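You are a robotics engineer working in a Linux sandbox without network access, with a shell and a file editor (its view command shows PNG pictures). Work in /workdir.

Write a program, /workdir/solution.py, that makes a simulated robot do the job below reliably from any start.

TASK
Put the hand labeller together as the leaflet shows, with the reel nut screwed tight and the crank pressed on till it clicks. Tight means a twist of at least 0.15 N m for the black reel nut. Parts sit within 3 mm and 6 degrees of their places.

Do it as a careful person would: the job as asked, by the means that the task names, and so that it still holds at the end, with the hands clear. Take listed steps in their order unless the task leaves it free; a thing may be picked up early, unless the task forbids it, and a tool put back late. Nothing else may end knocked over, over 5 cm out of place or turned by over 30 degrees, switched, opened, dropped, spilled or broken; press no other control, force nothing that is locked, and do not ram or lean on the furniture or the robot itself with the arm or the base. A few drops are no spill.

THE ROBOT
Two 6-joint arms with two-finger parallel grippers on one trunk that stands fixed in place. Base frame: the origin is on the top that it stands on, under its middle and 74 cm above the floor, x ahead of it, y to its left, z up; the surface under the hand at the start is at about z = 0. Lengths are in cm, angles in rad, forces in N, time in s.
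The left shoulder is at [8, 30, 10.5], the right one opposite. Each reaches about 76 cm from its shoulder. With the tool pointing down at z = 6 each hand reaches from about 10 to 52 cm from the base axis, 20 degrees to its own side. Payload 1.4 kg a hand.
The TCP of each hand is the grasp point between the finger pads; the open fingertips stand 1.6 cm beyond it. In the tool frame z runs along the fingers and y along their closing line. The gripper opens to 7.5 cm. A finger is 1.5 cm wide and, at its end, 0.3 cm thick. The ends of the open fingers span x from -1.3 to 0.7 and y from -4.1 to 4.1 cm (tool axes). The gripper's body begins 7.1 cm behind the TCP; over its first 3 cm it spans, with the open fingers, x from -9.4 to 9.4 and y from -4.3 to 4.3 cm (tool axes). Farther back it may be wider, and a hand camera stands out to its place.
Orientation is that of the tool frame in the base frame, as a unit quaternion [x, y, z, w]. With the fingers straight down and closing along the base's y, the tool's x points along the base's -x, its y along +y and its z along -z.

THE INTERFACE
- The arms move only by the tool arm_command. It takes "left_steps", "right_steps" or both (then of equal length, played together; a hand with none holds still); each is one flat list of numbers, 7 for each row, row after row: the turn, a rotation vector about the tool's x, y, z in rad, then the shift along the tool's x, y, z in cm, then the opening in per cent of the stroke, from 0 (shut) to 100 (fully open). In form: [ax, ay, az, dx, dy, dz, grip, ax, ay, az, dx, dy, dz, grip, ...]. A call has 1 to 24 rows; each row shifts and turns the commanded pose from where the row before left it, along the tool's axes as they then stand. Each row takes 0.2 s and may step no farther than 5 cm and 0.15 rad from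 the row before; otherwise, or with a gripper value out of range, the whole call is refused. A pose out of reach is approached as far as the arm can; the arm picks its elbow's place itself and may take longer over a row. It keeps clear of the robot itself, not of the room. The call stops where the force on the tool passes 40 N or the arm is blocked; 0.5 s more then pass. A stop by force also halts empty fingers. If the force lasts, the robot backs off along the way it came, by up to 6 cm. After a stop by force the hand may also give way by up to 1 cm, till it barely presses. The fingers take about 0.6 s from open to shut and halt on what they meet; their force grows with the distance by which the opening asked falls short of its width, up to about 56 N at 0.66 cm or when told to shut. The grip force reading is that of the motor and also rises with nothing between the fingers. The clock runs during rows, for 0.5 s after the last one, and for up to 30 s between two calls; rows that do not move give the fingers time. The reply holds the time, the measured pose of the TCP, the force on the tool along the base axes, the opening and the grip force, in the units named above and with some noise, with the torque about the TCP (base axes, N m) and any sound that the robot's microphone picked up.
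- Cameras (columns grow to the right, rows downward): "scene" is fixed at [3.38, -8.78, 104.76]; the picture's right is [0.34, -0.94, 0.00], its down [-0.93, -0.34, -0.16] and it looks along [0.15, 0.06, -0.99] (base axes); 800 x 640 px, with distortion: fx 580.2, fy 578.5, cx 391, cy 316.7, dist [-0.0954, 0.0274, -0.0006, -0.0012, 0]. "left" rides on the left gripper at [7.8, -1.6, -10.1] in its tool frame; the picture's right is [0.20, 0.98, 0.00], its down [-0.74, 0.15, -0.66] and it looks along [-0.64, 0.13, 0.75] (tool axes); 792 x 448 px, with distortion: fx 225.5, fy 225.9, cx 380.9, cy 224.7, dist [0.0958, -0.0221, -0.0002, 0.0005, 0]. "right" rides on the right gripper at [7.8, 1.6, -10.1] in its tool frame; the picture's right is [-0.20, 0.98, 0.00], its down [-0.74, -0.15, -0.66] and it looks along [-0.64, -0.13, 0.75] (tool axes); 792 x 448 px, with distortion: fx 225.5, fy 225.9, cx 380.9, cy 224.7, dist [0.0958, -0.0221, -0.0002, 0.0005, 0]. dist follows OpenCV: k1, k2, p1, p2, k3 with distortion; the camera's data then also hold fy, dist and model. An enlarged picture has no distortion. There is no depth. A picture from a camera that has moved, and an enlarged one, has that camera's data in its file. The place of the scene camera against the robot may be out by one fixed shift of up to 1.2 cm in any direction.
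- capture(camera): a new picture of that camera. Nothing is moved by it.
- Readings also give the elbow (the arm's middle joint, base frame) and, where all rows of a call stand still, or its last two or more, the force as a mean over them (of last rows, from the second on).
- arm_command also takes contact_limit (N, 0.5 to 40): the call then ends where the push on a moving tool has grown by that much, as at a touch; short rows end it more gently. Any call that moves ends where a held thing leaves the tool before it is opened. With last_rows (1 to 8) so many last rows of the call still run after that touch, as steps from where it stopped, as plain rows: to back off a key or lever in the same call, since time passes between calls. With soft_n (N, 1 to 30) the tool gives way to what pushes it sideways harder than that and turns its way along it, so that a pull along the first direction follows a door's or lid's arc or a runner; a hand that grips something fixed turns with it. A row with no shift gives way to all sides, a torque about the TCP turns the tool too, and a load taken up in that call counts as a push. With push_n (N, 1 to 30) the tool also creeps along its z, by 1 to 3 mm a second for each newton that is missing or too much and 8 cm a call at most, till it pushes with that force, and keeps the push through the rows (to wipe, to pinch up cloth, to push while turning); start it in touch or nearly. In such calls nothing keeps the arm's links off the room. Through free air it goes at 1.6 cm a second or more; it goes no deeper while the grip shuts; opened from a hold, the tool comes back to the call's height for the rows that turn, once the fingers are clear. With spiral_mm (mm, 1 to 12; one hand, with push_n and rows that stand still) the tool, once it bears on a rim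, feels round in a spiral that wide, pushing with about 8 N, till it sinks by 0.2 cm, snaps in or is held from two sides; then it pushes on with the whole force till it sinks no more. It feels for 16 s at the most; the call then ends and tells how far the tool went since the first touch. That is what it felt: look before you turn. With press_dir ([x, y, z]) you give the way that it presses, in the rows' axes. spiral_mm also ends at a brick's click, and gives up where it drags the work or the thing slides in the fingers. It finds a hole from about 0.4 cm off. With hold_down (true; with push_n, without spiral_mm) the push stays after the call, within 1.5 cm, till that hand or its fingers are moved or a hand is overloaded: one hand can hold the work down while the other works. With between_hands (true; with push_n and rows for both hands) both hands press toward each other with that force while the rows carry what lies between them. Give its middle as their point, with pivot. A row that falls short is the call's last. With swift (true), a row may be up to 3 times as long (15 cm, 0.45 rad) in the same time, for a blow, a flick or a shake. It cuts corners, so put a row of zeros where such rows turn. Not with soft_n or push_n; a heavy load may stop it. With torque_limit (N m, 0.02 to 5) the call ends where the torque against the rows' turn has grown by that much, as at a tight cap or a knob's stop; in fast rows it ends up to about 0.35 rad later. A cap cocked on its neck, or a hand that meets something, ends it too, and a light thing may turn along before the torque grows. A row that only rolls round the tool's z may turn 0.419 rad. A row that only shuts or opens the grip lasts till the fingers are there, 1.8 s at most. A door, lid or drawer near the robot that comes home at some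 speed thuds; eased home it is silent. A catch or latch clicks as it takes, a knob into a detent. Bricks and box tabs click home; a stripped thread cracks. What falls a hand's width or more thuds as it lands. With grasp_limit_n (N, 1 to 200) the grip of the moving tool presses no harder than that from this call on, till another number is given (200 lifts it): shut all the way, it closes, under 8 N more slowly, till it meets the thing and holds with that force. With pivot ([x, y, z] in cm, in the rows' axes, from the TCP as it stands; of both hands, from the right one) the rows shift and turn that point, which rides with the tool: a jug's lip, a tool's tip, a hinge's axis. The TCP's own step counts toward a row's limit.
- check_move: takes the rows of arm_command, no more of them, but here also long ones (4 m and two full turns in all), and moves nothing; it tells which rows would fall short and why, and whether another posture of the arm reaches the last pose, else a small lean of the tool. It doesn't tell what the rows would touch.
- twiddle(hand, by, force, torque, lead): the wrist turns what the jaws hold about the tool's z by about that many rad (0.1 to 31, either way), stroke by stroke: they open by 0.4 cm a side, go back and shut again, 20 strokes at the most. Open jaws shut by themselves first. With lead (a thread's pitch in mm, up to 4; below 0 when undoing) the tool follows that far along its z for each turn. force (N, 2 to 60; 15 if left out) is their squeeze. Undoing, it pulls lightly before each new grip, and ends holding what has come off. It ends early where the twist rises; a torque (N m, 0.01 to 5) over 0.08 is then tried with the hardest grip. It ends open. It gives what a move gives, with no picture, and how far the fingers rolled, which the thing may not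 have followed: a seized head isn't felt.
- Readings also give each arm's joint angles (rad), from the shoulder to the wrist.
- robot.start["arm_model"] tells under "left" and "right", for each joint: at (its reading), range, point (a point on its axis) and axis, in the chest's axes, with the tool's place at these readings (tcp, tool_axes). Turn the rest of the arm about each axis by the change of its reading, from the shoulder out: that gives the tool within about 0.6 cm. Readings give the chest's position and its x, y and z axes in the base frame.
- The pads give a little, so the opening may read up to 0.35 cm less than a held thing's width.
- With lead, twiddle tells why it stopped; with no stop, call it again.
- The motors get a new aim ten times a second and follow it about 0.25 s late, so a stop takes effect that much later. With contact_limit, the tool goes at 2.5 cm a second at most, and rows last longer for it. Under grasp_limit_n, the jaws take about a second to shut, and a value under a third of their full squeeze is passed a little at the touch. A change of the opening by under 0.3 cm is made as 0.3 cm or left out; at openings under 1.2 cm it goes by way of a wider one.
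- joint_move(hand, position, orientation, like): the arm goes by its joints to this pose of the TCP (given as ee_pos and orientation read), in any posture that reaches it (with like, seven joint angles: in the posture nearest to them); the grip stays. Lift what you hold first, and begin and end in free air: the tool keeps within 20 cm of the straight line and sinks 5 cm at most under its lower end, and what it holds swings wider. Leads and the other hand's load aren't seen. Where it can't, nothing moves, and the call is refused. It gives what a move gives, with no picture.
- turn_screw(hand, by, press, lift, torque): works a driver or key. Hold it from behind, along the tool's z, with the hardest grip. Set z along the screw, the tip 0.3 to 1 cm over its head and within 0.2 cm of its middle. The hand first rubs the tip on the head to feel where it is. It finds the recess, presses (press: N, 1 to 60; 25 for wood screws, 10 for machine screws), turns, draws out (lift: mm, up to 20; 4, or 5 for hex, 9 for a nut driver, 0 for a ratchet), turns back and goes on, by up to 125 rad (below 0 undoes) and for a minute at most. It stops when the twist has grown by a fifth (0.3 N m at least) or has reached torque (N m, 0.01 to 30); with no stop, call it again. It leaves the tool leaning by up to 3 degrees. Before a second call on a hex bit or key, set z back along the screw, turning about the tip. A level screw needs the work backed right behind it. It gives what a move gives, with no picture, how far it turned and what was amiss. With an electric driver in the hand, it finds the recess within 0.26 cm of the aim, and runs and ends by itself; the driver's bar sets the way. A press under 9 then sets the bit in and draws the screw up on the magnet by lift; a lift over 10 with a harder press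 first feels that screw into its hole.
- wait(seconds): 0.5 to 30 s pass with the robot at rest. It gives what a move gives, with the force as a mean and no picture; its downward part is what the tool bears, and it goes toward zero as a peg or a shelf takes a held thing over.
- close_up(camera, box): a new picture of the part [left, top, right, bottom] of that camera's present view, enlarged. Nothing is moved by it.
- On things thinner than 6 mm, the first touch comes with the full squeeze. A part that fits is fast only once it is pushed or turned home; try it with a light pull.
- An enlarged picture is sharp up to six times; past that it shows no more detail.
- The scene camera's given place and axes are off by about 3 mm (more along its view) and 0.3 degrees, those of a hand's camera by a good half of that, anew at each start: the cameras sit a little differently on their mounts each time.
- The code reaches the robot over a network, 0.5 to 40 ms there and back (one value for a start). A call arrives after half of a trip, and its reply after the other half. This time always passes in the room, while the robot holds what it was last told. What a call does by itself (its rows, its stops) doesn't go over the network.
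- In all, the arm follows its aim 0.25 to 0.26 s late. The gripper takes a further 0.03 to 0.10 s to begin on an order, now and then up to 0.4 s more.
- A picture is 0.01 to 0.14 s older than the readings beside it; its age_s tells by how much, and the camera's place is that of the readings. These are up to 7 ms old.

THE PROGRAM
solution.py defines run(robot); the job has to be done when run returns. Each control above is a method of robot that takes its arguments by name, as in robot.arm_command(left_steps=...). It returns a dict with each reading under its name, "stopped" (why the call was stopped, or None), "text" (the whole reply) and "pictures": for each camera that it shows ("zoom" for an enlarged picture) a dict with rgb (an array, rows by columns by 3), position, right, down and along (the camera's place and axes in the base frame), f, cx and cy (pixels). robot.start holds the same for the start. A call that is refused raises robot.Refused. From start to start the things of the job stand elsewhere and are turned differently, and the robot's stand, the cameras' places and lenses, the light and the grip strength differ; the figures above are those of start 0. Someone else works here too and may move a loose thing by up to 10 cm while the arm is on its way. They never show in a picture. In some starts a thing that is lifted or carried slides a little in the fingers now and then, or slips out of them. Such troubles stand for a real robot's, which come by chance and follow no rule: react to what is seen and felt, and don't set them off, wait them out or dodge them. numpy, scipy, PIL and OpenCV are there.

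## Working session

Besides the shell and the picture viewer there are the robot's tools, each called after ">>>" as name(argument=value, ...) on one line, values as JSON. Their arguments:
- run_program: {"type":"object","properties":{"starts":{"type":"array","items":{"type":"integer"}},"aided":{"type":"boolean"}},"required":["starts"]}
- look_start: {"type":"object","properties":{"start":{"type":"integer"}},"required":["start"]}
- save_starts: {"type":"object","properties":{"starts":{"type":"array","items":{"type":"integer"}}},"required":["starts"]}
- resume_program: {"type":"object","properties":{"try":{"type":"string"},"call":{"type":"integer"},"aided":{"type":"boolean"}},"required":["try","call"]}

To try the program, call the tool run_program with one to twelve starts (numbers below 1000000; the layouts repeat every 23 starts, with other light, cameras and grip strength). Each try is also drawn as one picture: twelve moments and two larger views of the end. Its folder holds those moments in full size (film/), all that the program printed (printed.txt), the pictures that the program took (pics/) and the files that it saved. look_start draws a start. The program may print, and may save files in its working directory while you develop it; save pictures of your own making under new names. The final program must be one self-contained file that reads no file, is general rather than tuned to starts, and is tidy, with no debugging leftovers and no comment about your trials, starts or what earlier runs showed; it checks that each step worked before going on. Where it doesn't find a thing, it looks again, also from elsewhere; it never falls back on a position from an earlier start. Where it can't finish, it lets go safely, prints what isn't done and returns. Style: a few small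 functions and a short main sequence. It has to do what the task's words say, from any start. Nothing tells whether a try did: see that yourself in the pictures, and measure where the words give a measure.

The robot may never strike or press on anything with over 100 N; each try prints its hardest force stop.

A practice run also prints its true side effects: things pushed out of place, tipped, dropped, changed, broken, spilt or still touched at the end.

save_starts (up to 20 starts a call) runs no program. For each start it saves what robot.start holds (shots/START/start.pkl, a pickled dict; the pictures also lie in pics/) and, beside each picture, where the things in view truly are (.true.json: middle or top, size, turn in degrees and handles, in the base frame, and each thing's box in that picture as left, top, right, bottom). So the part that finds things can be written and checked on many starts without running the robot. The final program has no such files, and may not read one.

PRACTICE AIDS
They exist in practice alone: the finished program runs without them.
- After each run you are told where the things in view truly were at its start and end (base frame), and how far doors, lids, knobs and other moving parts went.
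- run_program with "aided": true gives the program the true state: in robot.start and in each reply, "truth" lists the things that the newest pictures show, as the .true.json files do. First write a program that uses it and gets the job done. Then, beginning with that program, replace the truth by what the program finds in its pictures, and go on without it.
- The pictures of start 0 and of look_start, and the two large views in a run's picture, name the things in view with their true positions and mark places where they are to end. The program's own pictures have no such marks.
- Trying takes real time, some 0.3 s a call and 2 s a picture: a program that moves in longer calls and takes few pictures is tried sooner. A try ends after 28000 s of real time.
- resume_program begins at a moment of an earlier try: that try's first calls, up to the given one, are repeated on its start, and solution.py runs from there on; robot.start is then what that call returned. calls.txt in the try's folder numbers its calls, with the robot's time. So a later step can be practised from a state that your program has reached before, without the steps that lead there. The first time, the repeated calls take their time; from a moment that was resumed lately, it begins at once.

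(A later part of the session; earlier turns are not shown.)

```bash
cd /workdir/dev && cat f_arm.py g_bench.py h_travel.py
```

```text
# ---------------------------------------------------------------- moving an arm

class Trouble(Exception):
    """A step went otherwise than planned."""


class Kinematics:
    """An arm's true kinematics for a set of errors.

    These are the offsets of its six joints, the give of four of them per N m, the tilt of its foot,
    the TCP's shift at the home pose, the tool's turn and shift on the last link, and the play of the first joint.
    """

    USUAL = np.r_[np.zeros(6), np.array([0.04, 0.08, 0.5, 1.1, 0, -1]) * DEG, np.zeros(9), 0.15 * DEG]
    DOUBT = np.r_[np.array([0.5, 0.6, 0.7, 2.4, 2.0, 2.2, 0.02, 0.04, 0.2, 0.4, 0.4, 0.3]) * DEG, 0.2, 0.2, 0.2,
                  np.full(3, 0.15 * DEG), 0.08, 0.08, 0.1, 0.05 * DEG]
    HOME = np.array([0, 0.45, 1.45, 1.25, 0, 0])

    def __init__(self, hand, errors):
        self.hand, self.errors = hand, errors
        self.foot, self.tip = pose(turn=(*errors[10:12], 0)), pose(errors[18:21], errors[15:18])
        self.play = errors[21] * np.eye(6)[0]
        self.foot[:3, 3] = (link_poses(hand, self.HOME)[-1] - self.tool(self.joints(self.HOME, 0)))[:3, 3] + errors[12:15]

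    def offsets(self, q):
        return self.errors[:6] + (self.errors[6:10] * weight_torques(self.hand, q)) @ np.eye(4, 6, 1)

    def frames(self, q):
        frames = [self.foot @ link for link in link_poses(self.hand, q)]
        return frames[:-1] + [frames[-1] @ self.tip]

    def tool(self, q):
        return self.frames(q)[-1]

    def joints(self, motors, slack):
        """The true joint angles; slack (-1 to 1) tells against which side of its play the first motor lies."""
        return motors + self.offsets(motors) - slack * self.play

    def motors(self, q, slack):
        return q - self.offsets(q - self.offsets(q)) + np.multiply.outer(slack, self.play)

    def solve(self, tools):
        return joints_for(self.hand, inv(self.foot) @ tools @ inv(self.tip), self.errors[:6])


def slack_along(angles, slack, play):
    """The slack of a joint with this much play at each of a row of angles."""
    return np.array(list(itertools.accumulate(np.diff(angles), lambda s, d: np.clip(s + d / play, -1, 1), initial=slack)))


class Arm:
    """One arm, moved and seen in true poses: its readings are corrected by the errors learnt so far."""

    def __init__(self, robot, hand):
        self.robot, self.hand, self.model = robot, hand, Kinematics(hand, Kinematics.USUAL)
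        self.opening, self.held, self.hold, self.first_hold, self.held_width = STROKE, None, None, None, 0.0
        self.slack, self.heard = 0.0, ""
        self.take(robot.start)
        self.mount = self.given_mount = inv(link_poses(hand, self.motors)[-1]) @ camera_pose(robot.start["pictures"][hand])

    def take(self, reply):
        turn = Rotation.from_quat(reply[self.hand + "_orientation"]).as_rotvec()
        self.motors = joints_for(self.hand, pose(reply[self.hand + "_ee_pos"], turn))[0]
        self.width = reply[self.hand + "_width"]
        self.heard += "".join(line for line in reply["text"].splitlines() if line.startswith("heard"))
        self.reply = reply  # DEV
        return reply

    @property
    def q(self):
        return self.model.joints(self.motors, self.slack)

    @property
    def tool(self):
        return self.model.tool(self.q)

    def balls(self, q, width=None, load=None):
        """Balls that fill the upper arm, the forearm, and the hand with its load (balls in the tool's frame)."""
        frames = self.model.frames(q)
        hand = hand_balls(max(self.width, self.opening) if width is None else width, SIDE[self.hand])
        return (*arm_balls(frames), carried(frames[-1], hand if load is None else np.vstack([hand, load])))

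    def drive(self, motors, **options):
        """One call that takes the motors from where they are through these angles, a row for each."""
        motors = np.vstack([self.motors, motors])
        tools = link_poses(self.hand, motors)[-1]
        steps = inv(tools[:-1]) @ tools[1:]
        rows = np.hstack([turn_of(steps), steps[:, :3, 3]])
        rows /= np.maximum(np.maximum(norm(rows[:, :3], axis=1) / 0.149, norm(rows[:, 3:], axis=1) / 4.9), 1)[:, None]
        rows = np.column_stack([rows, np.full(len(rows), 100 * self.opening / STROKE)])
        reply = self.take(self.robot.arm_command(**{self.hand + "_steps": rows.round(5).ravel().tolist()}, **options))
        swings = np.r_[motors[0, 0], motors[1:, 0] - motors[-1, 0] + self.motors[0]]
        self.slack = slack_along(swings if np.ptp(swings) > 2 * DEG else swings[[0, -1]], self.slack, 0.15 * DEG)[-1]
        if self.held and self.width < 0.6 * self.held_width:
            name, self.held = self.held.kind.name, None
            raise Trouble(f"the {name} slipped out of the fingers")
        return reply["stopped"]

    def follow(self, way, stride=3.5, **options):
        """Move through joint angles, easing in and out; tells why it stopped on the way, if it did."""
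        way = np.vstack([self.q, way])
        way = np.vstack([np.linspace(a, b, 40, endpoint=False) for a, b in zip(way, way[1:])] + [way[-1]])
        motors = self.model.motors(way, slack_along(way[:, 0], self.slack, 0.04 * DEG))
        tools = link_poses(self.hand, motors)[-1]
        steps = inv(tools[:-1]) @ tools[1:]
        effort = np.maximum(norm(steps[:, :3, 3], axis=1) / stride, norm(turn_of(steps), axis=1) / 0.13)
        effort = np.cumsum(np.r_[0, effort + 1e-9])
        calls = np.linspace(0, effort[-1], 2 + int(effort[-1] / 20))
        for first, last in zip(calls, calls[1:]):
            count = np.arange(int(min(3 * (last - first) + 1, last - first + 3)))
            pace = np.cumsum(np.minimum(np.minimum(count + 1, count[::-1] + 1), 3))
            marks = first + (last - first) * pace / pace[-1]
            stopped = self.drive(np.column_stack([np.interp(marks, effort, joint) for joint in motors.T]), **options)
            if stopped:
                return stopped
        return None

    def glide(self, goal, stride=1.5, **options):
        """Move the tool straight to a pose."""
        start = self.tool
        path, margin = self.model.solve(np.array([nudge(start, share * gap(start, goal)) for share in np.linspace(0.2, 1, 5)]))
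        if margin.min() < -0.03:
            raise Trouble("the arm can't get there")
        return self.follow(path, stride, **options)

    def settle(self, goal, within_cm=0.15, **options):
        """Glide to a pose, and again while the arm comes to rest beside it."""
        for _ in range(7):
            miss = gap(self.tool, goal)
            if norm(miss * (5, 5, 5, 1, 1, 0.5)) < within_cm:
                return
            if self.glide(goal, **options):
                raise Trouble("the hand met something")
        if norm(gap(self.tool, goal)[3:]) > within_cm + 0.3:
            raise Trouble("the arm doesn't get there")

    def press(self, force):
        """Creep straight down until the tool pushes with this force, and ease off again."""
        below = self.model.motors(self.model.solve(pose(-Z) @ self.tool)[0], self.slack)
        down = (inv(link_poses(self.hand, self.motors)[-1]) @ link_poses(self.hand, below)[-1])[:3, 3]
        return self.drive([self.motors] * 6, push_n=force, press_dir=unit(down).round(4).tolist())

    def grip(self, opening, **options):
        self.opening = min(opening, STROKE)
        self.drive(self.motors, **options)

    def look(self, points=None):
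        """A view by the hand's camera, enlarged about these points."""
        picture = enlarge(self.robot, self.hand, self.tool @ self.mount, points)
        self.motors = joints_for(self.hand, camera_pose(picture) @ inv(self.given_mount))[0]
        view = View(picture, self.tool @ self.mount, [(finger_shape(self.width), self.tool, 0.12)])
        view.tool = self.tool
        return view

    def find_mount(self):
        """Measure where the camera sits on the hand, by the fingers in its pictures."""
        shifts = []
        for opening in (2.0, 5.0):
            self.grip(opening)
            view = self.look(place(self.tool, around(-0.5 * Z, np.array([1.5, opening / 2 + 0.5, 2.2]))))
            view.camera, view.screens = self.given_mount, []
            cov = spread(0.002, 0.15, self.given_mount[:3, 3])
            shifts.append(best_fit([view], finger_shape(self.width), ONLY, cov, (0.4, 0.2, 0.1, 0.07), jitters=8))
            note("mount", self.hand, fmt(shifts[-1].at), round(shifts[-1].score, 2))  # DEV
        weights = [inv(found.cov) for found in shifts]
        mean = np.linalg.solve(sum(weights), sum(w @ gap(np.eye(4), found.at) for w, found in zip(weights, shifts)))
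        self.mount = inv(nudge(np.eye(4), mean)) @ self.given_mount


# ---------------------------------------------------------------- what is where

class Thing:
    """A part at a pose."""

    def __init__(self, kind, at):
        self.kind, self.at = kind, at

    @property
    def middle(self):
        return place(self.at, self.kind.middle)


def hull_of(balls):
    corners = np.array(list(itertools.product((-0.75, 0.75), repeat=3)))
    return Solid((balls[:, None, :3] + balls[:, None, 3:] * np.vstack([corners[[0, 3, 5, 6]], around(0, 1.1)])).reshape(-1, 3))


class Bench:
    """The arms, the board, the base with the parts fitted so far (in its frame), and the loose parts."""

    BASE_DOUBT = np.array([0.015, 1.0, 1.0])
    ROOM = [box((-60, 120), (-120, 120), (-5, 0)), *STAND]

    def __init__(self, robot):
        self.robot, self.arms = robot, [Arm(robot, hand) for hand in HANDS]
        self.camera = camera_pose(robot.start["pictures"]["scene"])
        self.board = self.base = None
        self.loose, self.fitted, self.mistaken = [], [], []
        self.cov = np.diag(np.r_[self.BASE_DOUBT, Kinematics.DOUBT, Kinematics.DOUBT] ** 2)

    def other(self, arm):
        return self.arms[arm is self.arms[0]]

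    def missing(self, kind):
        """How many parts of a kind are neither fitted, held nor known to lie somewhere."""
        things = self.loose + self.fitted + [arm.held for arm in self.arms if arm.held]
        return sum(step.kind is kind for step in JOB) - sum(thing.kind is kind for thing in things)

    def false_spots(self, kind):
        """Where the hand has more than once come for a part of this kind in vain."""
        spots = [thing.middle for thing in self.mistaken if thing.kind is kind]
        return [a for a, b in itertools.combinations(spots, 2) if norm(a - b) < 1]

    def machine(self, but=None):
        return BASE + [solid for thing in self.fitted if thing is not but for solid in moved(thing.kind.shape, thing.at)]

    def bodies(self, arm=None, but=None):
        """All that an arm must keep clear of."""
        bodies = [(self.ROOM, np.eye(4))] + [(thing.kind.shape, thing.at) for thing in self.loose if thing is not but]
        if self.board is not None:
            bodies += [(BOARD + SURROUNDINGS, self.board), (self.machine(but), self.base)]
        if arm:
            other = self.other(arm)
            bodies.append(([hull_of(balls) for balls in other.balls(other.q)], np.eye(4)))
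        return bodies

    def ground(self, point):
        """The height of the level surface under a point."""
        return BASE_FOOT + BASE_TOP if within(self.base, point, 13, 7.5) else BOARD_TOP * float(within(self.board, point, 33, 15))

    def supported(self, view, kind, at):
        """A part's pose, moved along the line of sight to the lowest place where it doesn't sink into anything."""
        ray, bodies = view.camera[:3, 3] - at[:3, 3], self.bodies()
        for height in np.arange(-0.4, 8, 0.2) - place(at, kind.points)[:, 2].min():
            tried = pose(ray * height / ray[2]) @ at
            points = place(tried, kind.filling)
            if points[:, 2].min() > 0 and gaps(np.pad(points, ((0, 0), (0, 1))), bodies, 0.0).min() > -0.22:
                return pose(ray * 0.15 / ray[2]) @ tried
        return at

    def look(self, points=None):
        return View(enlarge(self.robot, "scene", self.camera, points), self.camera)

    def chart(self, view):
        return Map(view, np.vstack([balls for arm in self.arms for balls in arm.balls(arm.q)]))

    def find_board(self):
        """Find the board, and level the scene camera by it."""
        view = self.look()
        guess = self.chart(view).slab((1, 0, -1), 33, 15, np.arange(-120, -59, 2.5) * DEG, 0)
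        found = best_fit([view], BOARD, [guess], spread((0.01, 0.01, 0.03), 1), (2, 1, 0.6, 0.4), jitters=6)
        note("board", fmt(found.at), round(found.score, 2))  # DEV
        if found.score < 0.3:
            raise Trouble("the board isn't to be seen")
        self.camera = levelled(found.at, 0) @ inv(found.at) @ self.camera
        return levelled(found.at, 0)

    def find_base(self):
        """Find the base, either way round, with the scene camera."""
        guess = self.chart(self.look()).slab((-0.5, 1, -0.5), 13, 7.5, np.arange(0, 180, 5) * DEG, BASE_FOOT)
        view = self.look(place(guess, BASE[0].points * 1.1))
        found = best_fit([view], self.machine(), guess @ SPINS[::12], spread((0.003, 0.003, 0.05), (1, 1, 0.02)), (1.5, 0.7, 0.4, 0.2), jitters=4)
        note("base", fmt(found.at), round(found.score, 2))  # DEV
        if found.score < 0.3:
            raise Trouble("the base isn't to be seen")
        self.base = levelled(found.at, BASE_FOOT)
        self.cov[:3], self.cov[:, :3] = 0, 0
        self.cov[:3, :3] = np.diag(self.BASE_DOUBT ** 2)

    def believe(self, step):
        """The base's pose and the arms' kinematics after a step in all that self.cov covers."""
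        return (nudge(self.base, np.r_[0, 0, step[:3], 0]),
                [Kinematics(arm.hand, arm.model.errors + part) for arm, part in zip(self.arms, np.split(step[3:], 2))])

    def sight_base(self, arm, views):
        """Fit the base in views from the hand's present pose, learn from it, and give the base's pose in the tool's frame."""
        tool = arm.tool
        self.cov[:3, :3] += np.diag([0.001, 0.02, 0.02]) ** 2

        def expected(step):
            base, models = self.believe(step)
            model = models[self.arms.index(arm)]
            return tool @ inv(model.tool(model.joints(arm.motors, arm.slack))) @ base

        step, noise = np.zeros(len(self.cov)), spread(0.15 * DEG, 0.05, tool[:3, 3] - self.base[:3, 3])
        slope = np.column_stack([gap(self.base, expected(d)) / 1e-4 for d in 1e-4 * np.eye(len(step))])
        doubt = slope @ self.cov @ slope.T + noise
        reach = np.clip(1.5 * np.trace(doubt[3:, 3:]) ** 0.5, 0.5, 3.5)
        hiding = [(thing.kind.shape, thing.at, 0.4) for thing in self.loose]
        hiding += [(arm.held.kind.shape, tool @ arm.hold, 0.15)] if arm.held else []
        shown = [view.behind(hiding) for view in views]
        for boldness in (1, 3):
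            found = best_fit(shown, self.machine(), [self.base], 4 * boldness * doubt, np.geomspace(reach, 0.1, 5),
                             jitters=int(8 * boldness * reach))
            if found.score > 0.55:
                break
        miss = gap(self.base, found.at)
        surprise = miss @ inv(doubt + found.cov) @ miss
        note("sight", arm.hand, f"score {found.score:.2f} seen {found.seen:.0f} reach {reach:.1f} chi {surprise:.0f}", fmt(inv(self.base) @ found.at))  # DEV
        picture("base", shown, [(self.machine(), found.at)])  # DEV
        if found.score < 0.45 or found.seen < 60:
            raise Trouble("the base isn't where it was")
        if surprise > 40:
            self.cov[:3, :3] += np.diag(miss[2:5] ** 2)
            noise *= 4
        gain = self.cov @ slope.T @ inv(slope @ self.cov @ slope.T + noise + found.cov)
        for _ in range(3):
            step = gain @ (gap(expected(step), found.at) + slope @ step)
        self.cov -= gain @ slope @ self.cov
        self.base, (self.arms[0].model, self.arms[1].model) = self.believe(step)
        return inv(tool) @ found.at


# ---------------------------------------------------------------- getting about

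def clearances(arm, q, bodies, width=None, load=None):
    """The least distance of the arm, at these joint angles, from each solid of bodies and from its own upper arm."""
    upper, fore, hand = arm.balls(np.atleast_2d(q), width, load)
    rough = hand[:, (hand[0, :, 3] > 1) | (np.arange(hand.shape[1]) % 8 == 0), None]
    own = norm(rough[..., :3] - upper[:, None, :, :3], axis=-1) - rough[..., 3] - upper[:, None, :, 3]
    return np.r_[gaps(np.concatenate([fore, hand], 1), bodies), min(own.min() - 1.2, 3.0)]


def load_of(kind, hold):
    """Balls that fill a held part, in the tool's frame."""
    points = np.vstack([s.middle + share * (s.points[::1 + len(s.points) // 16] - s.middle)
                        for s in kind.shape if not s.inner for share in ((1, 1, 1), (0.4, 0.4, 1))])
    return np.column_stack([place(hold, points), np.full(len(points), 0.2)])


def raised(arm, q, height):
    """Joint angles with the tool at least this high, straight above its place as far as the joints allow."""
    tool = arm.model.tool(q)
    if tool[2, 3] >= height:
        return q
    tool[2, 3] = height
    return np.clip(arm.model.solve(tool)[0], np.minimum(q, LOWEST + (0.1, 0.1, 0.55, 0.1, 0.1, 0.1)), np.maximum(q, HIGHEST - 0.1))


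def rise(arm, height):
    """Take the hand straight up by this much."""
    q, start = arm.q, arm.tool[2, 3]
    arm.follow([raised(arm, q, start + share * height) for share in (0.25, 0.5, 0.75, 1)], 1.5)


def travel(bench, arm, goal):
    """Take the arm to these joint angles by a way that is high and clear."""
    bodies, start = bench.bodies(arm), arm.q
    load = load_of(arm.held.kind, arm.hold) if arm.held else None
    ends = clearances(arm, np.array([start, goal]), bodies, load=load)
    needed = np.minimum(2.0, ends - 0.25 * np.abs(ends) - 0.1)
    for attempt in range(80):
        height = (10, 13, 17, 23)[attempt % 4]
        way = [start, raised(arm, start, height), raised(arm, goal, height), goal]
        if attempt >= 4:
            way.insert(2, np.clip((way[1] + way[2]) / 2 + RANDOM.normal(0, 0.2 + attempt / 150, 6), LOWEST + 0.3, HIGHEST - 0.3))
        legs = (np.linspace(a, b, 3 + int(10 * np.abs(a - b).max())) for a, b in zip(way, way[1:]))
        if all(arm.model.solve(arm.model.tool(leg))[1].min() > -0.05
               and (clearances(arm, leg, bodies, load=load) > needed).all() for leg in legs):
            note("travel", arm.hand, attempt, goal.round(2))  # DEV
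            maybe_drop(arm, way)  # DEV
            if arm.follow(way[1:]):
                raise Trouble("the arm was stopped on its way")
            return
    raise Trouble("there is no clear way for the arm")


def park(bench, arm, swing=0.1):
    """Fold the arm up over its shoulder, out of the other's way and of the scene camera's; a load stays low."""
    goal = np.r_[swing * SIDE[arm.hand], (-0.1, 1.8, 1.3) if arm.held else (-0.7, 1.7, 0.2), 0, 0]
    if np.abs(arm.q - goal).max() > 0.15:
        travel(bench, arm, goal)


def viewpoints(bench, arm, target, count):
    """Joint angles, each unlike the ones before, at which the hand's camera looks at a point from well above the parts."""
    q = RANDOM.uniform((-1.7, -0.6, 0.6, -0.2, -0.6, -1.5), (1.7, 1.3, 2.8, 1.35, 0.6, 1.5), (20000, 6))
    tools = arm.model.tool(q)
    cameras = tools @ arm.mount
    rays = target - cameras[:, :3, 3]
    off_axis, distance = angle_between(rays, cameras[:, :3, 2]), norm(rays, axis=1)
    usable = (tools[:, 2, 3] > 12) & (tools[:, 2, 2] < -0.75) & (angle_between(rays, -Z) < 0.9)
    q = q[np.argsort(off_axis + distance / 25 + 9 * ~usable)[:40]]
    bodies, apart = bench.bodies(arm), np.linspace(9, 8, len(q))
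    while count and apart.max() > 0:
        best = apart.argmax()
        apart[best] = 0
        if clearances(arm, q[best], bodies).min() > 2.5:
            apart, count = np.minimum(apart, norm(q - q[best], axis=1)), count - 1
            yield q[best]


def calibrate(bench):
    """Learn each arm's errors from views of the base, and bring the scene camera into line with the arms."""
    first = bench.base
    for arm in bench.arms:
        arm.find_mount()
        seen = 0
        for q in viewpoints(bench, arm, bench.base[:3, 3], 8):
            travel(bench, arm, q)
            try:
                bench.sight_base(arm, [arm.look(place(bench.base, BASE[0].points * 1.2))])
                seen += 1
            except Trouble:
                continue
            if seen == 4:
                break
        park(bench, arm)
        note("errors", arm.hand, (arm.model.errors[:12] / DEG).round(1), arm.model.errors[12:15].round(2), arm.model.errors[18:21].round(2), (arm.model.errors[21] / DEG).round(2), fmt(bench.base))  # DEV
    shift = bench.base @ inv(first)
    bench.camera, bench.board = shift @ bench.camera, shift @ bench.board
```

```bash
cd /workdir/dev && cat i_survey.py j_plan.py k_steps.py
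```

```text
# ---------------------------------------------------------------- finding the loose parts

SEARCH_ORDER = (COVER, SPOOL, NEST, HUB, ROLL, DRUM, CRANK, NUT, ROLLER, PLATE)


def search(bench, kind, chart, look):
    """The likeliest part of a kind in a chart, each spot seen enlarged by look; None if there is none."""
    known = [thing for thing in bench.loose] + [Thing(thing.kind, bench.base @ thing.at) for thing in bench.fitted]
    taken = [(place(thing.at, s.middle), s.half[:2].max() + 0.6) for thing in known for s in thing.kind.shape]
    taken += [(place(bench.base, (*SLOT, 2)), 2.6)] + [(spot, 1.5) for spot in bench.false_spots(kind)]
    spoken_for = np.array([thing.middle for thing in known] + [middle for middle, _ in taken])
    best, least = None, 0.4
    for spot in chart.spots(kind, taken, 4):
        view = look(around(spot, kind.radius + 3))
        for effort in (1, 5):
            found = identify(view, kind, spot, bench.ground(spot), kind.rests, effort)
            rating = found.score * min(1.0, 0.5 + chart.agreement(kind, found.at)) * (found.seen > 15)
            if rating > least and norm(spoken_for - place(found.at, kind.middle), axis=1).min() > 1.2:
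                best, least = Thing(kind, bench.supported(view, kind, found.at)), rating
                picture("find", [view], [(kind.shape, found.at)])  # DEV
            if not 0.28 < rating < 0.68 or rating < least - 0.15:
                break
        if least > 0.68:
            break
    note("search", kind.name, f"{least:.2f}", best and fmt(best.at), best and true_near(kind, best.middle))  # DEV
    return best


def update(bench, chart, look):
    """Forget the loose parts that a chart shows to be gone, and add the missing ones that it shows."""
    chart.balance(bench.board, bench.base)
    for thing in list(bench.loose):
        if thing.kind is not PLATE and chart.shows(thing.middle) and chart.agreement(thing.kind, thing.at) < 0.2:
            note("gone", thing.kind.name)  # DEV
            bench.loose.remove(thing)
    for kind in SEARCH_ORDER:
        for _ in range(bench.missing(kind)):
            found = find_plate(bench, chart, look) if kind is PLATE else search(bench, kind, chart, look)
            bench.loose += [found] if found else []


def find_plate(bench, chart, look):
    """The peel plate, standing in its holder or else lying anywhere."""
    stand = bench.board @ PLATE_STAND
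    if chart.shows(stand[:3, 3]):
        view = look(around(place(stand, PLATE.middle), 4)).behind([(BOARD[1:], bench.board, 0.1)])
        found = best_fit([view], PLATE.shape, [stand], spread(0.03, (0.4, 0.4, 0.15)), (0.6, 0.3, 0.15, 0.1), jitters=12)
        note("plate", round(found.score, 2), fmt(inv(stand) @ found.at), true_near(PLATE, place(found.at, PLATE.middle)))  # DEV
        picture("plate", [view], [(PLATE.shape, found.at)])  # DEV
        if found.score > 0.3 and all(norm(spot - stand[:3, 3]) > 3 for spot in bench.false_spots(PLATE)):
            return Thing(PLATE, found.at)
    return search(bench, PLATE, chart, look)


def survey(bench, kind):
    """Bring the list of loose parts up to date, looking from more and more places until it has one of this kind."""
    def known():
        return [thing for thing in bench.loose if thing.kind is kind]

    for swings in ((0.1, 0.1), (-0.6, 0.6), (0.6, -0.15)):
        for arm, swing in zip(bench.arms, swings):
            park(bench, arm, swing)
        update(bench, bench.chart(bench.look()), bench.look)
        if known():
            return known()
    for x, y in itertools.product((20, 40), (-36, -12, 12, 36)):
        arm = bench.arms[y < 0]
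        park(bench, bench.other(arm))
        for q in viewpoints(bench, arm, np.array([x, y, 6.0]), 1):
            travel(bench, arm, q)
            update(bench, bench.chart(arm.look()), arm.look)
        if known():
            return known()
    bench.mistaken.clear()
    raise Trouble(f"the {kind.name} isn't to be found")


# ---------------------------------------------------------------- choosing how to take and put a part

APPROACH, SPARE_OPENING = 5.0, 1.5


def lifted(tool, height):
    return pose(height * Z) @ tool


class Grasp:
    """A tool pose in a part's frame, with the part's width between the pads."""

    def __init__(self, tool, width, cost):
        self.tool, self.width, self.cost = tool, width, cost


@functools.cache
def grasps_of(kind):
    leans = [0] + [side * lean for lean in (10, 20, 30, 38, 45, 52, 59, 70, 82, 94, 110) for side in (1, -1)]
    grasps = [Grasp(pose(point) @ pointing((0, 0, 0), heading * DEG, lean * DEG) @ pose(-depth * Z), width,
                    2.5 * rank + 3 * (depth - depths[0]) + min(abs(lean) / 30, 1.5))
              for rank, (point, width, headings, depths) in enumerate(kind.grips)
              for heading, lean, depth in itertools.product(headings, leans, depths)]
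    return [g for g in grasps if gaps(carried(g.tool, hand_balls(g.width + 0.4, 1)), [(kind.shape, np.eye(4))]).min() > 0.05]


class Stances:
    """What it costs an arm to come straight down on a part at any of its poses, with each grasp.

    The costs begin with what the joints' limits tell; the room around the hand is added on demand.
    """

    def __init__(self, arm, poses, grasps, height, bodies, extra=0.0):
        self.arm, self.poses, self.grasps, self.bodies = arm, poses, grasps, bodies
        tools = poses @ np.array([grasp.tool for grasp in grasps])[:, None]
        self.q, margin = arm.model.solve(np.array([lifted(tools, share * height) for share in (0, 0.4, 1)]))
        margin, tilt = margin.min(0), angle_between(tools[..., :3, 2], -Z)
        strain = 0.15 / np.maximum(margin, 0.01) + tilt ** 2 + 0.1 * np.sum(self.q[0, ..., 4:] ** 2, -1)
        self.costs = np.where((margin > 0.03) & (tilt < 62 * DEG), strain + extra, np.inf)
        self.checked = np.zeros(self.costs.shape, bool)

    def best(self, grasp):
        return self.poses[self.costs[grasp].argmin()]

    def confirm(self, grasp):
        """Whether the cheapest stance with a grasp has its whole cost already; if not, it gets it."""
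        at = grasp, self.costs[grasp].argmin()
        if self.checked[at]:
            return True
        width = min(self.grasps[grasp].width + SPARE_OPENING, STROKE)
        room = clearances(self.arm, self.q[:, at[0], at[1]], self.bodies, width)
        crowding = 2 * np.sum(np.maximum(0.6 - room, 0) ** 2) + 100 * max(0, 0.08 - room.min()) + 2 * max(0, 1.5 - room[-1])
        self.costs[at] += crowding if room.min() > -0.25 else np.inf
        self.checked[at] = True
        return False


def cheapest(*places, limit=np.inf):
    """Cost, arm's index and grasp's index of the cheapest way to serve all places (each: Stances for each arm)."""
    own = np.array([grasp.cost for grasp in places[0][0].grasps])
    while True:
        totals = own + sum(np.array([stances.costs.min(1) for stances in place]) for place in places)
        arm, grasp = np.unravel_index(totals.argmin(), totals.shape)
        if totals[arm, grasp] >= limit:
            return np.inf, arm, grasp
        if all(place[arm].confirm(grasp) for place in places):
            return totals[arm, grasp], arm, grasp


class Goal:
    """Where a part is to go: on a level surface, or (with the step of the job) on the base."""

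    def __init__(self, bench, kind, at=None, step=None):
        self.kind, self.step, self.extra = kind, step, 0.0
        self.poses, self.height = (bench.base @ step.seat if step else at) @ kind.twins, APPROACH - 2
        if step:
            near = [s for s in bench.machine() if norm(s.middle[:2] - step.seat[:2, 3]) < kind.radius + 1]
            self.height = max(s.points[:, 2].max() for s in near + BASE[:1]) + 1.5 - step.seat[2, 3]
        if step and kind is CRANK:
            self.poses, self.extra = self.poses[0] @ SPINS, np.minimum(np.arange(len(SPINS)), 1.0)

    def stances(self, arm, grasps, bodies):
        leans = np.array([[angle_between(grasp.tool[:3, 2], -Z)] for grasp in grasps])
        return Stances(arm, self.poses, grasps, self.height, bodies, self.extra + 60 * leans * (self.kind is NUT and bool(self.step)))


def free_poses(bench, kind, bodies):
    """Poses in which a part could rest for a while, clear of everything, the handiest first."""
    spots = np.array([(x, y, 0.0) for x in range(12, 46, 3) for y in range(-42, 43, 3)])
    ring = (kind.radius + 1) * SPINS[::3, :3, 0]
    rests = kind.rests[:1 if kind is PLATE else 2]
    for spot in spots[np.argsort(norm(spots - (28, 0, 0), axis=1) + RANDOM.uniform(0, 20, len(spots)))]:
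        levels = {bench.ground(point) for point in spot + ring}
        spot[2] = max(levels)
        if len(levels) == 1 and spot[2] <= BOARD_TOP:
            balls = np.column_stack([spot + np.vstack([ring, 0.4 * ring]) + 1.3 * Z, np.zeros(16)])
            if np.sum(gaps(balls, bodies) < 2.2) <= 2:
                for rest, heading in itertools.product(rests, SPINS[::3]):
                    if heading[0, 0] == 1 or not (kind.round and rest[2, 2] == 1):
                        yield pose(spot) @ heading @ rest


def plan(bench, things, step, shunned):
    """The thing, arm, grasp and goal for the next move: to the seat if that goes well, else to a better place."""
    grasps, moves = grasps_of(step.kind), []
    for thing in things:
        bodies = bench.bodies(but=thing)
        takes = [Stances(arm, thing.at @ thing.kind.twins, grasps, APPROACH, bodies) for arm in bench.arms]
        for arm, tool in shunned:
            tools = takes[0].poses @ np.array([grasp.tool for grasp in grasps])[:, None]
            takes[bench.arms.index(arm)].costs += 3 * (norm((tools - tool)[..., :3, :] * (3, 3, 3, 1), axis=(2, 3)) < 2)
        seat = Goal(bench, step.kind, step=step)
        puts = [seat.stances(arm, grasps, bodies) for arm in bench.arms]
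        moves.append((*cheapest(takes, puts), thing, takes, seat))
        limit = min(move[0] for move in moves) - 5
        if limit > 3 and cheapest(takes)[0] < np.inf:
            for at in itertools.islice(free_poses(bench, step.kind, bodies), 250):
                halt = Goal(bench, step.kind, at)
                between = [halt.stances(arm, grasps, bodies) for arm in bench.arms]
                first = cheapest(takes, between, limit=limit)
                if first[0] < np.inf:
                    rest = min(cheapest(between, puts, limit=limit - first[0])[0], 30 + norm(at[:2, 3] - (28, 0)))
                    if first[0] + rest < limit:
                        limit = first[0] + rest
                        moves.append((limit + 5, *first[1:], thing, takes, halt))
    cost, arm, grasp, thing, takes, goal = min(moves, key=lambda move: move[0])
    if cost == np.inf:
        raise Trouble(f"the {step.kind.name} can't be taken where it lies")
    thing.at = takes[arm].best(grasp)
    note("plan", step.kind.name, f"cost {cost:.1f}", bench.arms[arm].hand, "lean", round(angle_between(grasps[grasp].tool[:3, 2], -Z) / DEG), "grip", grasps[grasp].width, "seat" if goal.step else "HALT " + fmt(goal.poses[0]), "tilt", round(angle_between((thing.at @ grasps[grasp].tool)[:3, 2], -Z) / DEG))  # DEV
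    return thing, bench.arms[arm], grasps[grasp], goal


# ---------------------------------------------------------------- taking a part and putting it on

def look_at(arm, kind, at, margin=1.0):
    return arm.look(around(place(at, kind.middle), kind.radius + margin))


def measure(bench, views, thing, guess):
    """A loose part's pose from the hand's views of it, flat on the surface under it unless they clearly show otherwise."""
    hiding = [(bench.machine(), bench.base, 0.2), (BOARD[1:], bench.board, 0.1)]
    hiding += [(other.kind.shape, other.at, 0.3) for other in bench.loose if other is not thing]
    views, kind = [view.behind(hiding) for view in views], thing.kind
    flat = laid_flat(kind, guess, bench.ground(place(guess, kind.middle)))
    plain = track(views, kind, flat, spread((0.012, 0.012, 0.1), (0.4, 0.4, 0.1)))
    free = track(views, kind, guess, spread(0.12, 0.4, guess[:3, :3] @ kind.middle))
    found = likelier(plain, free)
    note("measure", kind.name, f"flat {plain.score:.2f} free {free.score:.2f} seen {found.seen:.0f}", found.at[:3, 3].round(2), "free-flat", gap(plain.at, free.at).round(2), true_near(kind, place(found.at, kind.middle)))  # DEV
    picture("measure", views[-1:], [(kind.shape, found.at)])  # DEV
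    if found.score < 0.33:
        bench.loose.remove(thing)
        bench.mistaken.append(thing)
        raise Trouble(f"the {kind.name} isn't where it was")
    return found.at


def sight_load(arm, view):
    """See how the held part sits between the fingers."""
    kind, tool = arm.held.kind, view.tool
    axes, lever = np.kron(np.eye(2), tool[:3, :3]), Z - arm.first_hold[:3, 3]
    plain, free = (track([view], kind, tool @ arm.first_hold, axes @ spread(turn, shift, lever) @ axes.T)
                   for turn, shift in (((0.01, 0.015, 0.015), (0.04, 0.03, 0.04)), ((0.04, 0.2, 0.1), (0.4, 0.04, 0.4))))
    found = likelier(plain, free)
    note("load", f"plain {plain.score:.2f} free {free.score:.2f} seen {found.seen:.0f} w {arm.width}", "plain", gap(arm.first_hold, inv(tool) @ plain.at).round(2), "free", gap(arm.first_hold, inv(tool) @ free.at).round(2), true_near(kind, place(found.at, kind.middle)))  # DEV
    picture("load", [view], [(kind.shape, found.at)])  # DEV
    arm.hold = inv(tool) @ found.at
    if found is free:
        arm.first_hold = arm.hold


def sight_on_pin(bench, arm, thing, at):
    """Fit a part that sits on a pin, at a height that isn't known well."""
    kind = thing.kind
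    view = look_at(arm, kind, at, 2).behind([(bench.machine(but=thing), bench.base, 0.05)])
    found = track([view], kind, at, spread((0.03, 0.03, 0.1), (0.08, 0.08, 0.5)))
    note("on pin", kind.name, f"{found.score:.2f}", gap(at, found.at).round(2), true_near(kind, place(found.at, kind.middle)))  # DEV
    picture("pin", [view], [(kind.shape, found.at)])  # DEV
    return found


def hover(bench, arm, tool, width):
    """Bring the hand, open for this width, to above a pose."""
    park(bench, bench.other(arm))
    arm.opening = min(width + SPARE_OPENING, STROKE)
    travel(bench, arm, arm.model.solve(lifted(tool, APPROACH))[0])


def take(bench, arm, thing, grasp):
    """Grip a loose part, guided by the hand's camera, and lift it; False if it turns out to lie otherwise than planned."""
    hover(bench, arm, thing.at @ grasp.tool, grasp.width)
    guess, views = thing.at, []
    for height, closeness in ((APPROACH, 2.0), (2.2, 0.2), (0, 0.1)):
        arm.settle(lifted(thing.at @ grasp.tool, height), closeness)
        views.append(look_at(arm, thing.kind, thing.at))
        thing.at = measure(bench, views, thing, guess)
        room = clearances(arm, arm.model.solve(thing.at @ grasp.tool)[0], bench.bodies(but=thing)).min()
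        if norm(gap(guess @ grasp.tool, thing.at @ grasp.tool) * (4, 4, 4, 1, 1, 0.5)) > 1.2 or room < -0.3:
            return False
    arm.settle(thing.at @ grasp.tool, 0.15)
    if np.ptp(place(thing.at, thing.kind.points)[:, 2]) < 0.6:
        arm.press(2)  # for so flat a thing the fingertips have to rest on the ground
    shift = gap(inv(grasp.tool), inv(arm.tool) @ thing.at)
    arm.grip(0, grasp_limit_n=15 if grasp.width > 4 and thing.kind.round else 35)
    note("gripped", arm.width, arm.reply[arm.hand + "_grasp_force"], shift.round(2))  # DEV
    bench.loose.remove(thing)
    if not 0.75 * grasp.width - 0.08 < arm.width < grasp.width + 0.2:
        raise Trouble(f"the {thing.kind.name} isn't between the fingers as it should be")
    arm.held, arm.held_width = thing, arm.width
    arm.hold = arm.first_hold = nudge(inv(grasp.tool), shift * (0, 1, 0, 1, 0, 1))
    rise(arm, APPROACH)
    sight_load(arm, look_at(arm, thing.kind, arm.tool @ arm.hold))
    return True


def let_go(arm):
    """Open the fingers and take them straight up."""
    arm.held = None
    arm.grip(arm.width + SPARE_OPENING + 0.1)
    rise(arm, APPROACH)


def lower(arm, goal, limit=8):
    """Go down to a pose for as long as that gains something; gives the height that is left."""
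    before, left = np.inf, gap(goal, arm.tool)[5]
    while left > 0.1 and before - left > 0.15:
        stopped = arm.glide(lifted(goal, -0.2), 0.5, contact_limit=limit)
        before, left = left, gap(goal, arm.tool)[5]
        note("down", limit, bool(stopped), gap(goal, arm.tool).round(2), arm.reply[arm.hand + "_force"])  # DEV
        if left > 0.1 and not stopped:
            rise(arm, left)  # the command has run ahead of the soft arm by this much
            note("eased", gap(goal, arm.tool).round(2), arm.reply[arm.hand + "_force"])  # DEV
    return left


def carrying_stances(bench, arm, goal):
    """The stances for putting the held part at a goal; None if there is none."""
    stances = goal.stances(arm, [Grasp(inv(arm.hold), arm.width, 0)], bench.bodies(arm))
    return stances if cheapest([stances])[0] < np.inf else None


def bring(bench, arm, goal):
    """Carry the held part to above its goal; gives the pose that it is to have there."""
    stances = carrying_stances(bench, arm, goal)
    if not stances:
        raise Trouble(f"the {goal.kind.name} can't be put there as it is held")
    travel(bench, arm, arm.model.solve(lifted(stances.best(0) @ inv(arm.hold), goal.height))[0])
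    return stances.best(0)


def set_aside(bench, arm, goal=None):
    """Put the held part down at a goal, or else on any free spot."""
    thing = arm.held
    goals = (Goal(bench, thing.kind, at) for at in itertools.islice(free_poses(bench, thing.kind, bench.bodies()), 300))
    goal = next((g for g in itertools.chain([goal], goals) if g and carrying_stances(bench, arm, g)), None)
    if not goal:
        return False
    thing.at = bring(bench, arm, goal)
    sight_load(arm, look_at(arm, thing.kind, arm.tool @ arm.hold))
    arm.settle(lifted(thing.at @ inv(arm.hold), 0.6), 0.2)
    lower(arm, thing.at @ inv(arm.hold), 6)
    let_go(arm)
    bench.loose.append(thing)
    return True


def aim(bench, arm, seat):
    """Look at the base and the held part; gives the tool's pose for the part to be at seat (in the base's frame)."""
    kind = arm.held.kind
    near = np.vstack([around(place(at, kind.middle), kind.radius + 0.5) for at in (arm.tool @ arm.hold, bench.base @ seat)])
    views = [arm.look(place(bench.base, BASE[0].points * 1.1)), arm.look(near)]
    sight_load(arm, views[1])
    base = bench.sight_base(arm, views)
    return arm.tool @ base @ seat @ inv(arm.hold)


def insert(bench, arm, goal):
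    """Put the held part on its seat, aiming anew and a little wider each time that it catches, and see that it sits."""
    thing, depth = arm.held, goal.step.travel
    seat = inv(bench.base) @ bring(bench, arm, goal)
    home = aim(bench, arm, seat)
    for attempt in range(9):
        arm.settle(lifted(home, depth + 0.5), 0.15)
        home = pose(0.025 * attempt * spin(Z, 2.4 * attempt)[:3, 0]) @ aim(bench, arm, seat)
        arm.settle(lifted(home, depth + 0.3), 0.06)
        if lower(arm, home) < max(depth - 1.5, 0.3):
            break
    else:
        raise Trouble(f"the {thing.kind.name} doesn't go on")
    let_go(arm)
    found = sight_on_pin(bench, arm, thing, bench.base @ seat)
    if found.score < 0.35 or abs(gap(bench.base @ seat, found.at)[5]) > 0.25:
        bench.loose += [Thing(thing.kind, found.at)] if found.score > 0.35 else []
        raise Trouble(f"the {thing.kind.name} doesn't sit on its place")
    bench.fitted.append(Thing(thing.kind, seat))


def put_on(bench, step, tried):
    """Fetch a step's part, regripping it where that is needed, and put it on its seat."""
    for arm in bench.arms:
        seat = Goal(bench, step.kind, step=step)
        if arm.held:
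            tried.append(None)
            if (tried[-2:] == [None, None] or not carrying_stances(bench, arm, seat)) and set_aside(bench, arm):
                break
            return insert(bench, arm, seat)
    for _ in range(6):
        things = [thing for thing in bench.loose if thing.kind is step.kind] or survey(bench, step.kind)
        thing, arm, grasp, goal = plan(bench, things, step, [grip for grip in tried if grip])
        tried.append((arm, thing.at @ grasp.tool))
        if not take(bench, arm, thing, grasp):
            tried.pop()
        elif goal.step or not set_aside(bench, arm, goal):
            return insert(bench, arm, Goal(bench, step.kind, step=step))
    raise Trouble(f"the {step.kind.name} can't be brought to its place")
```

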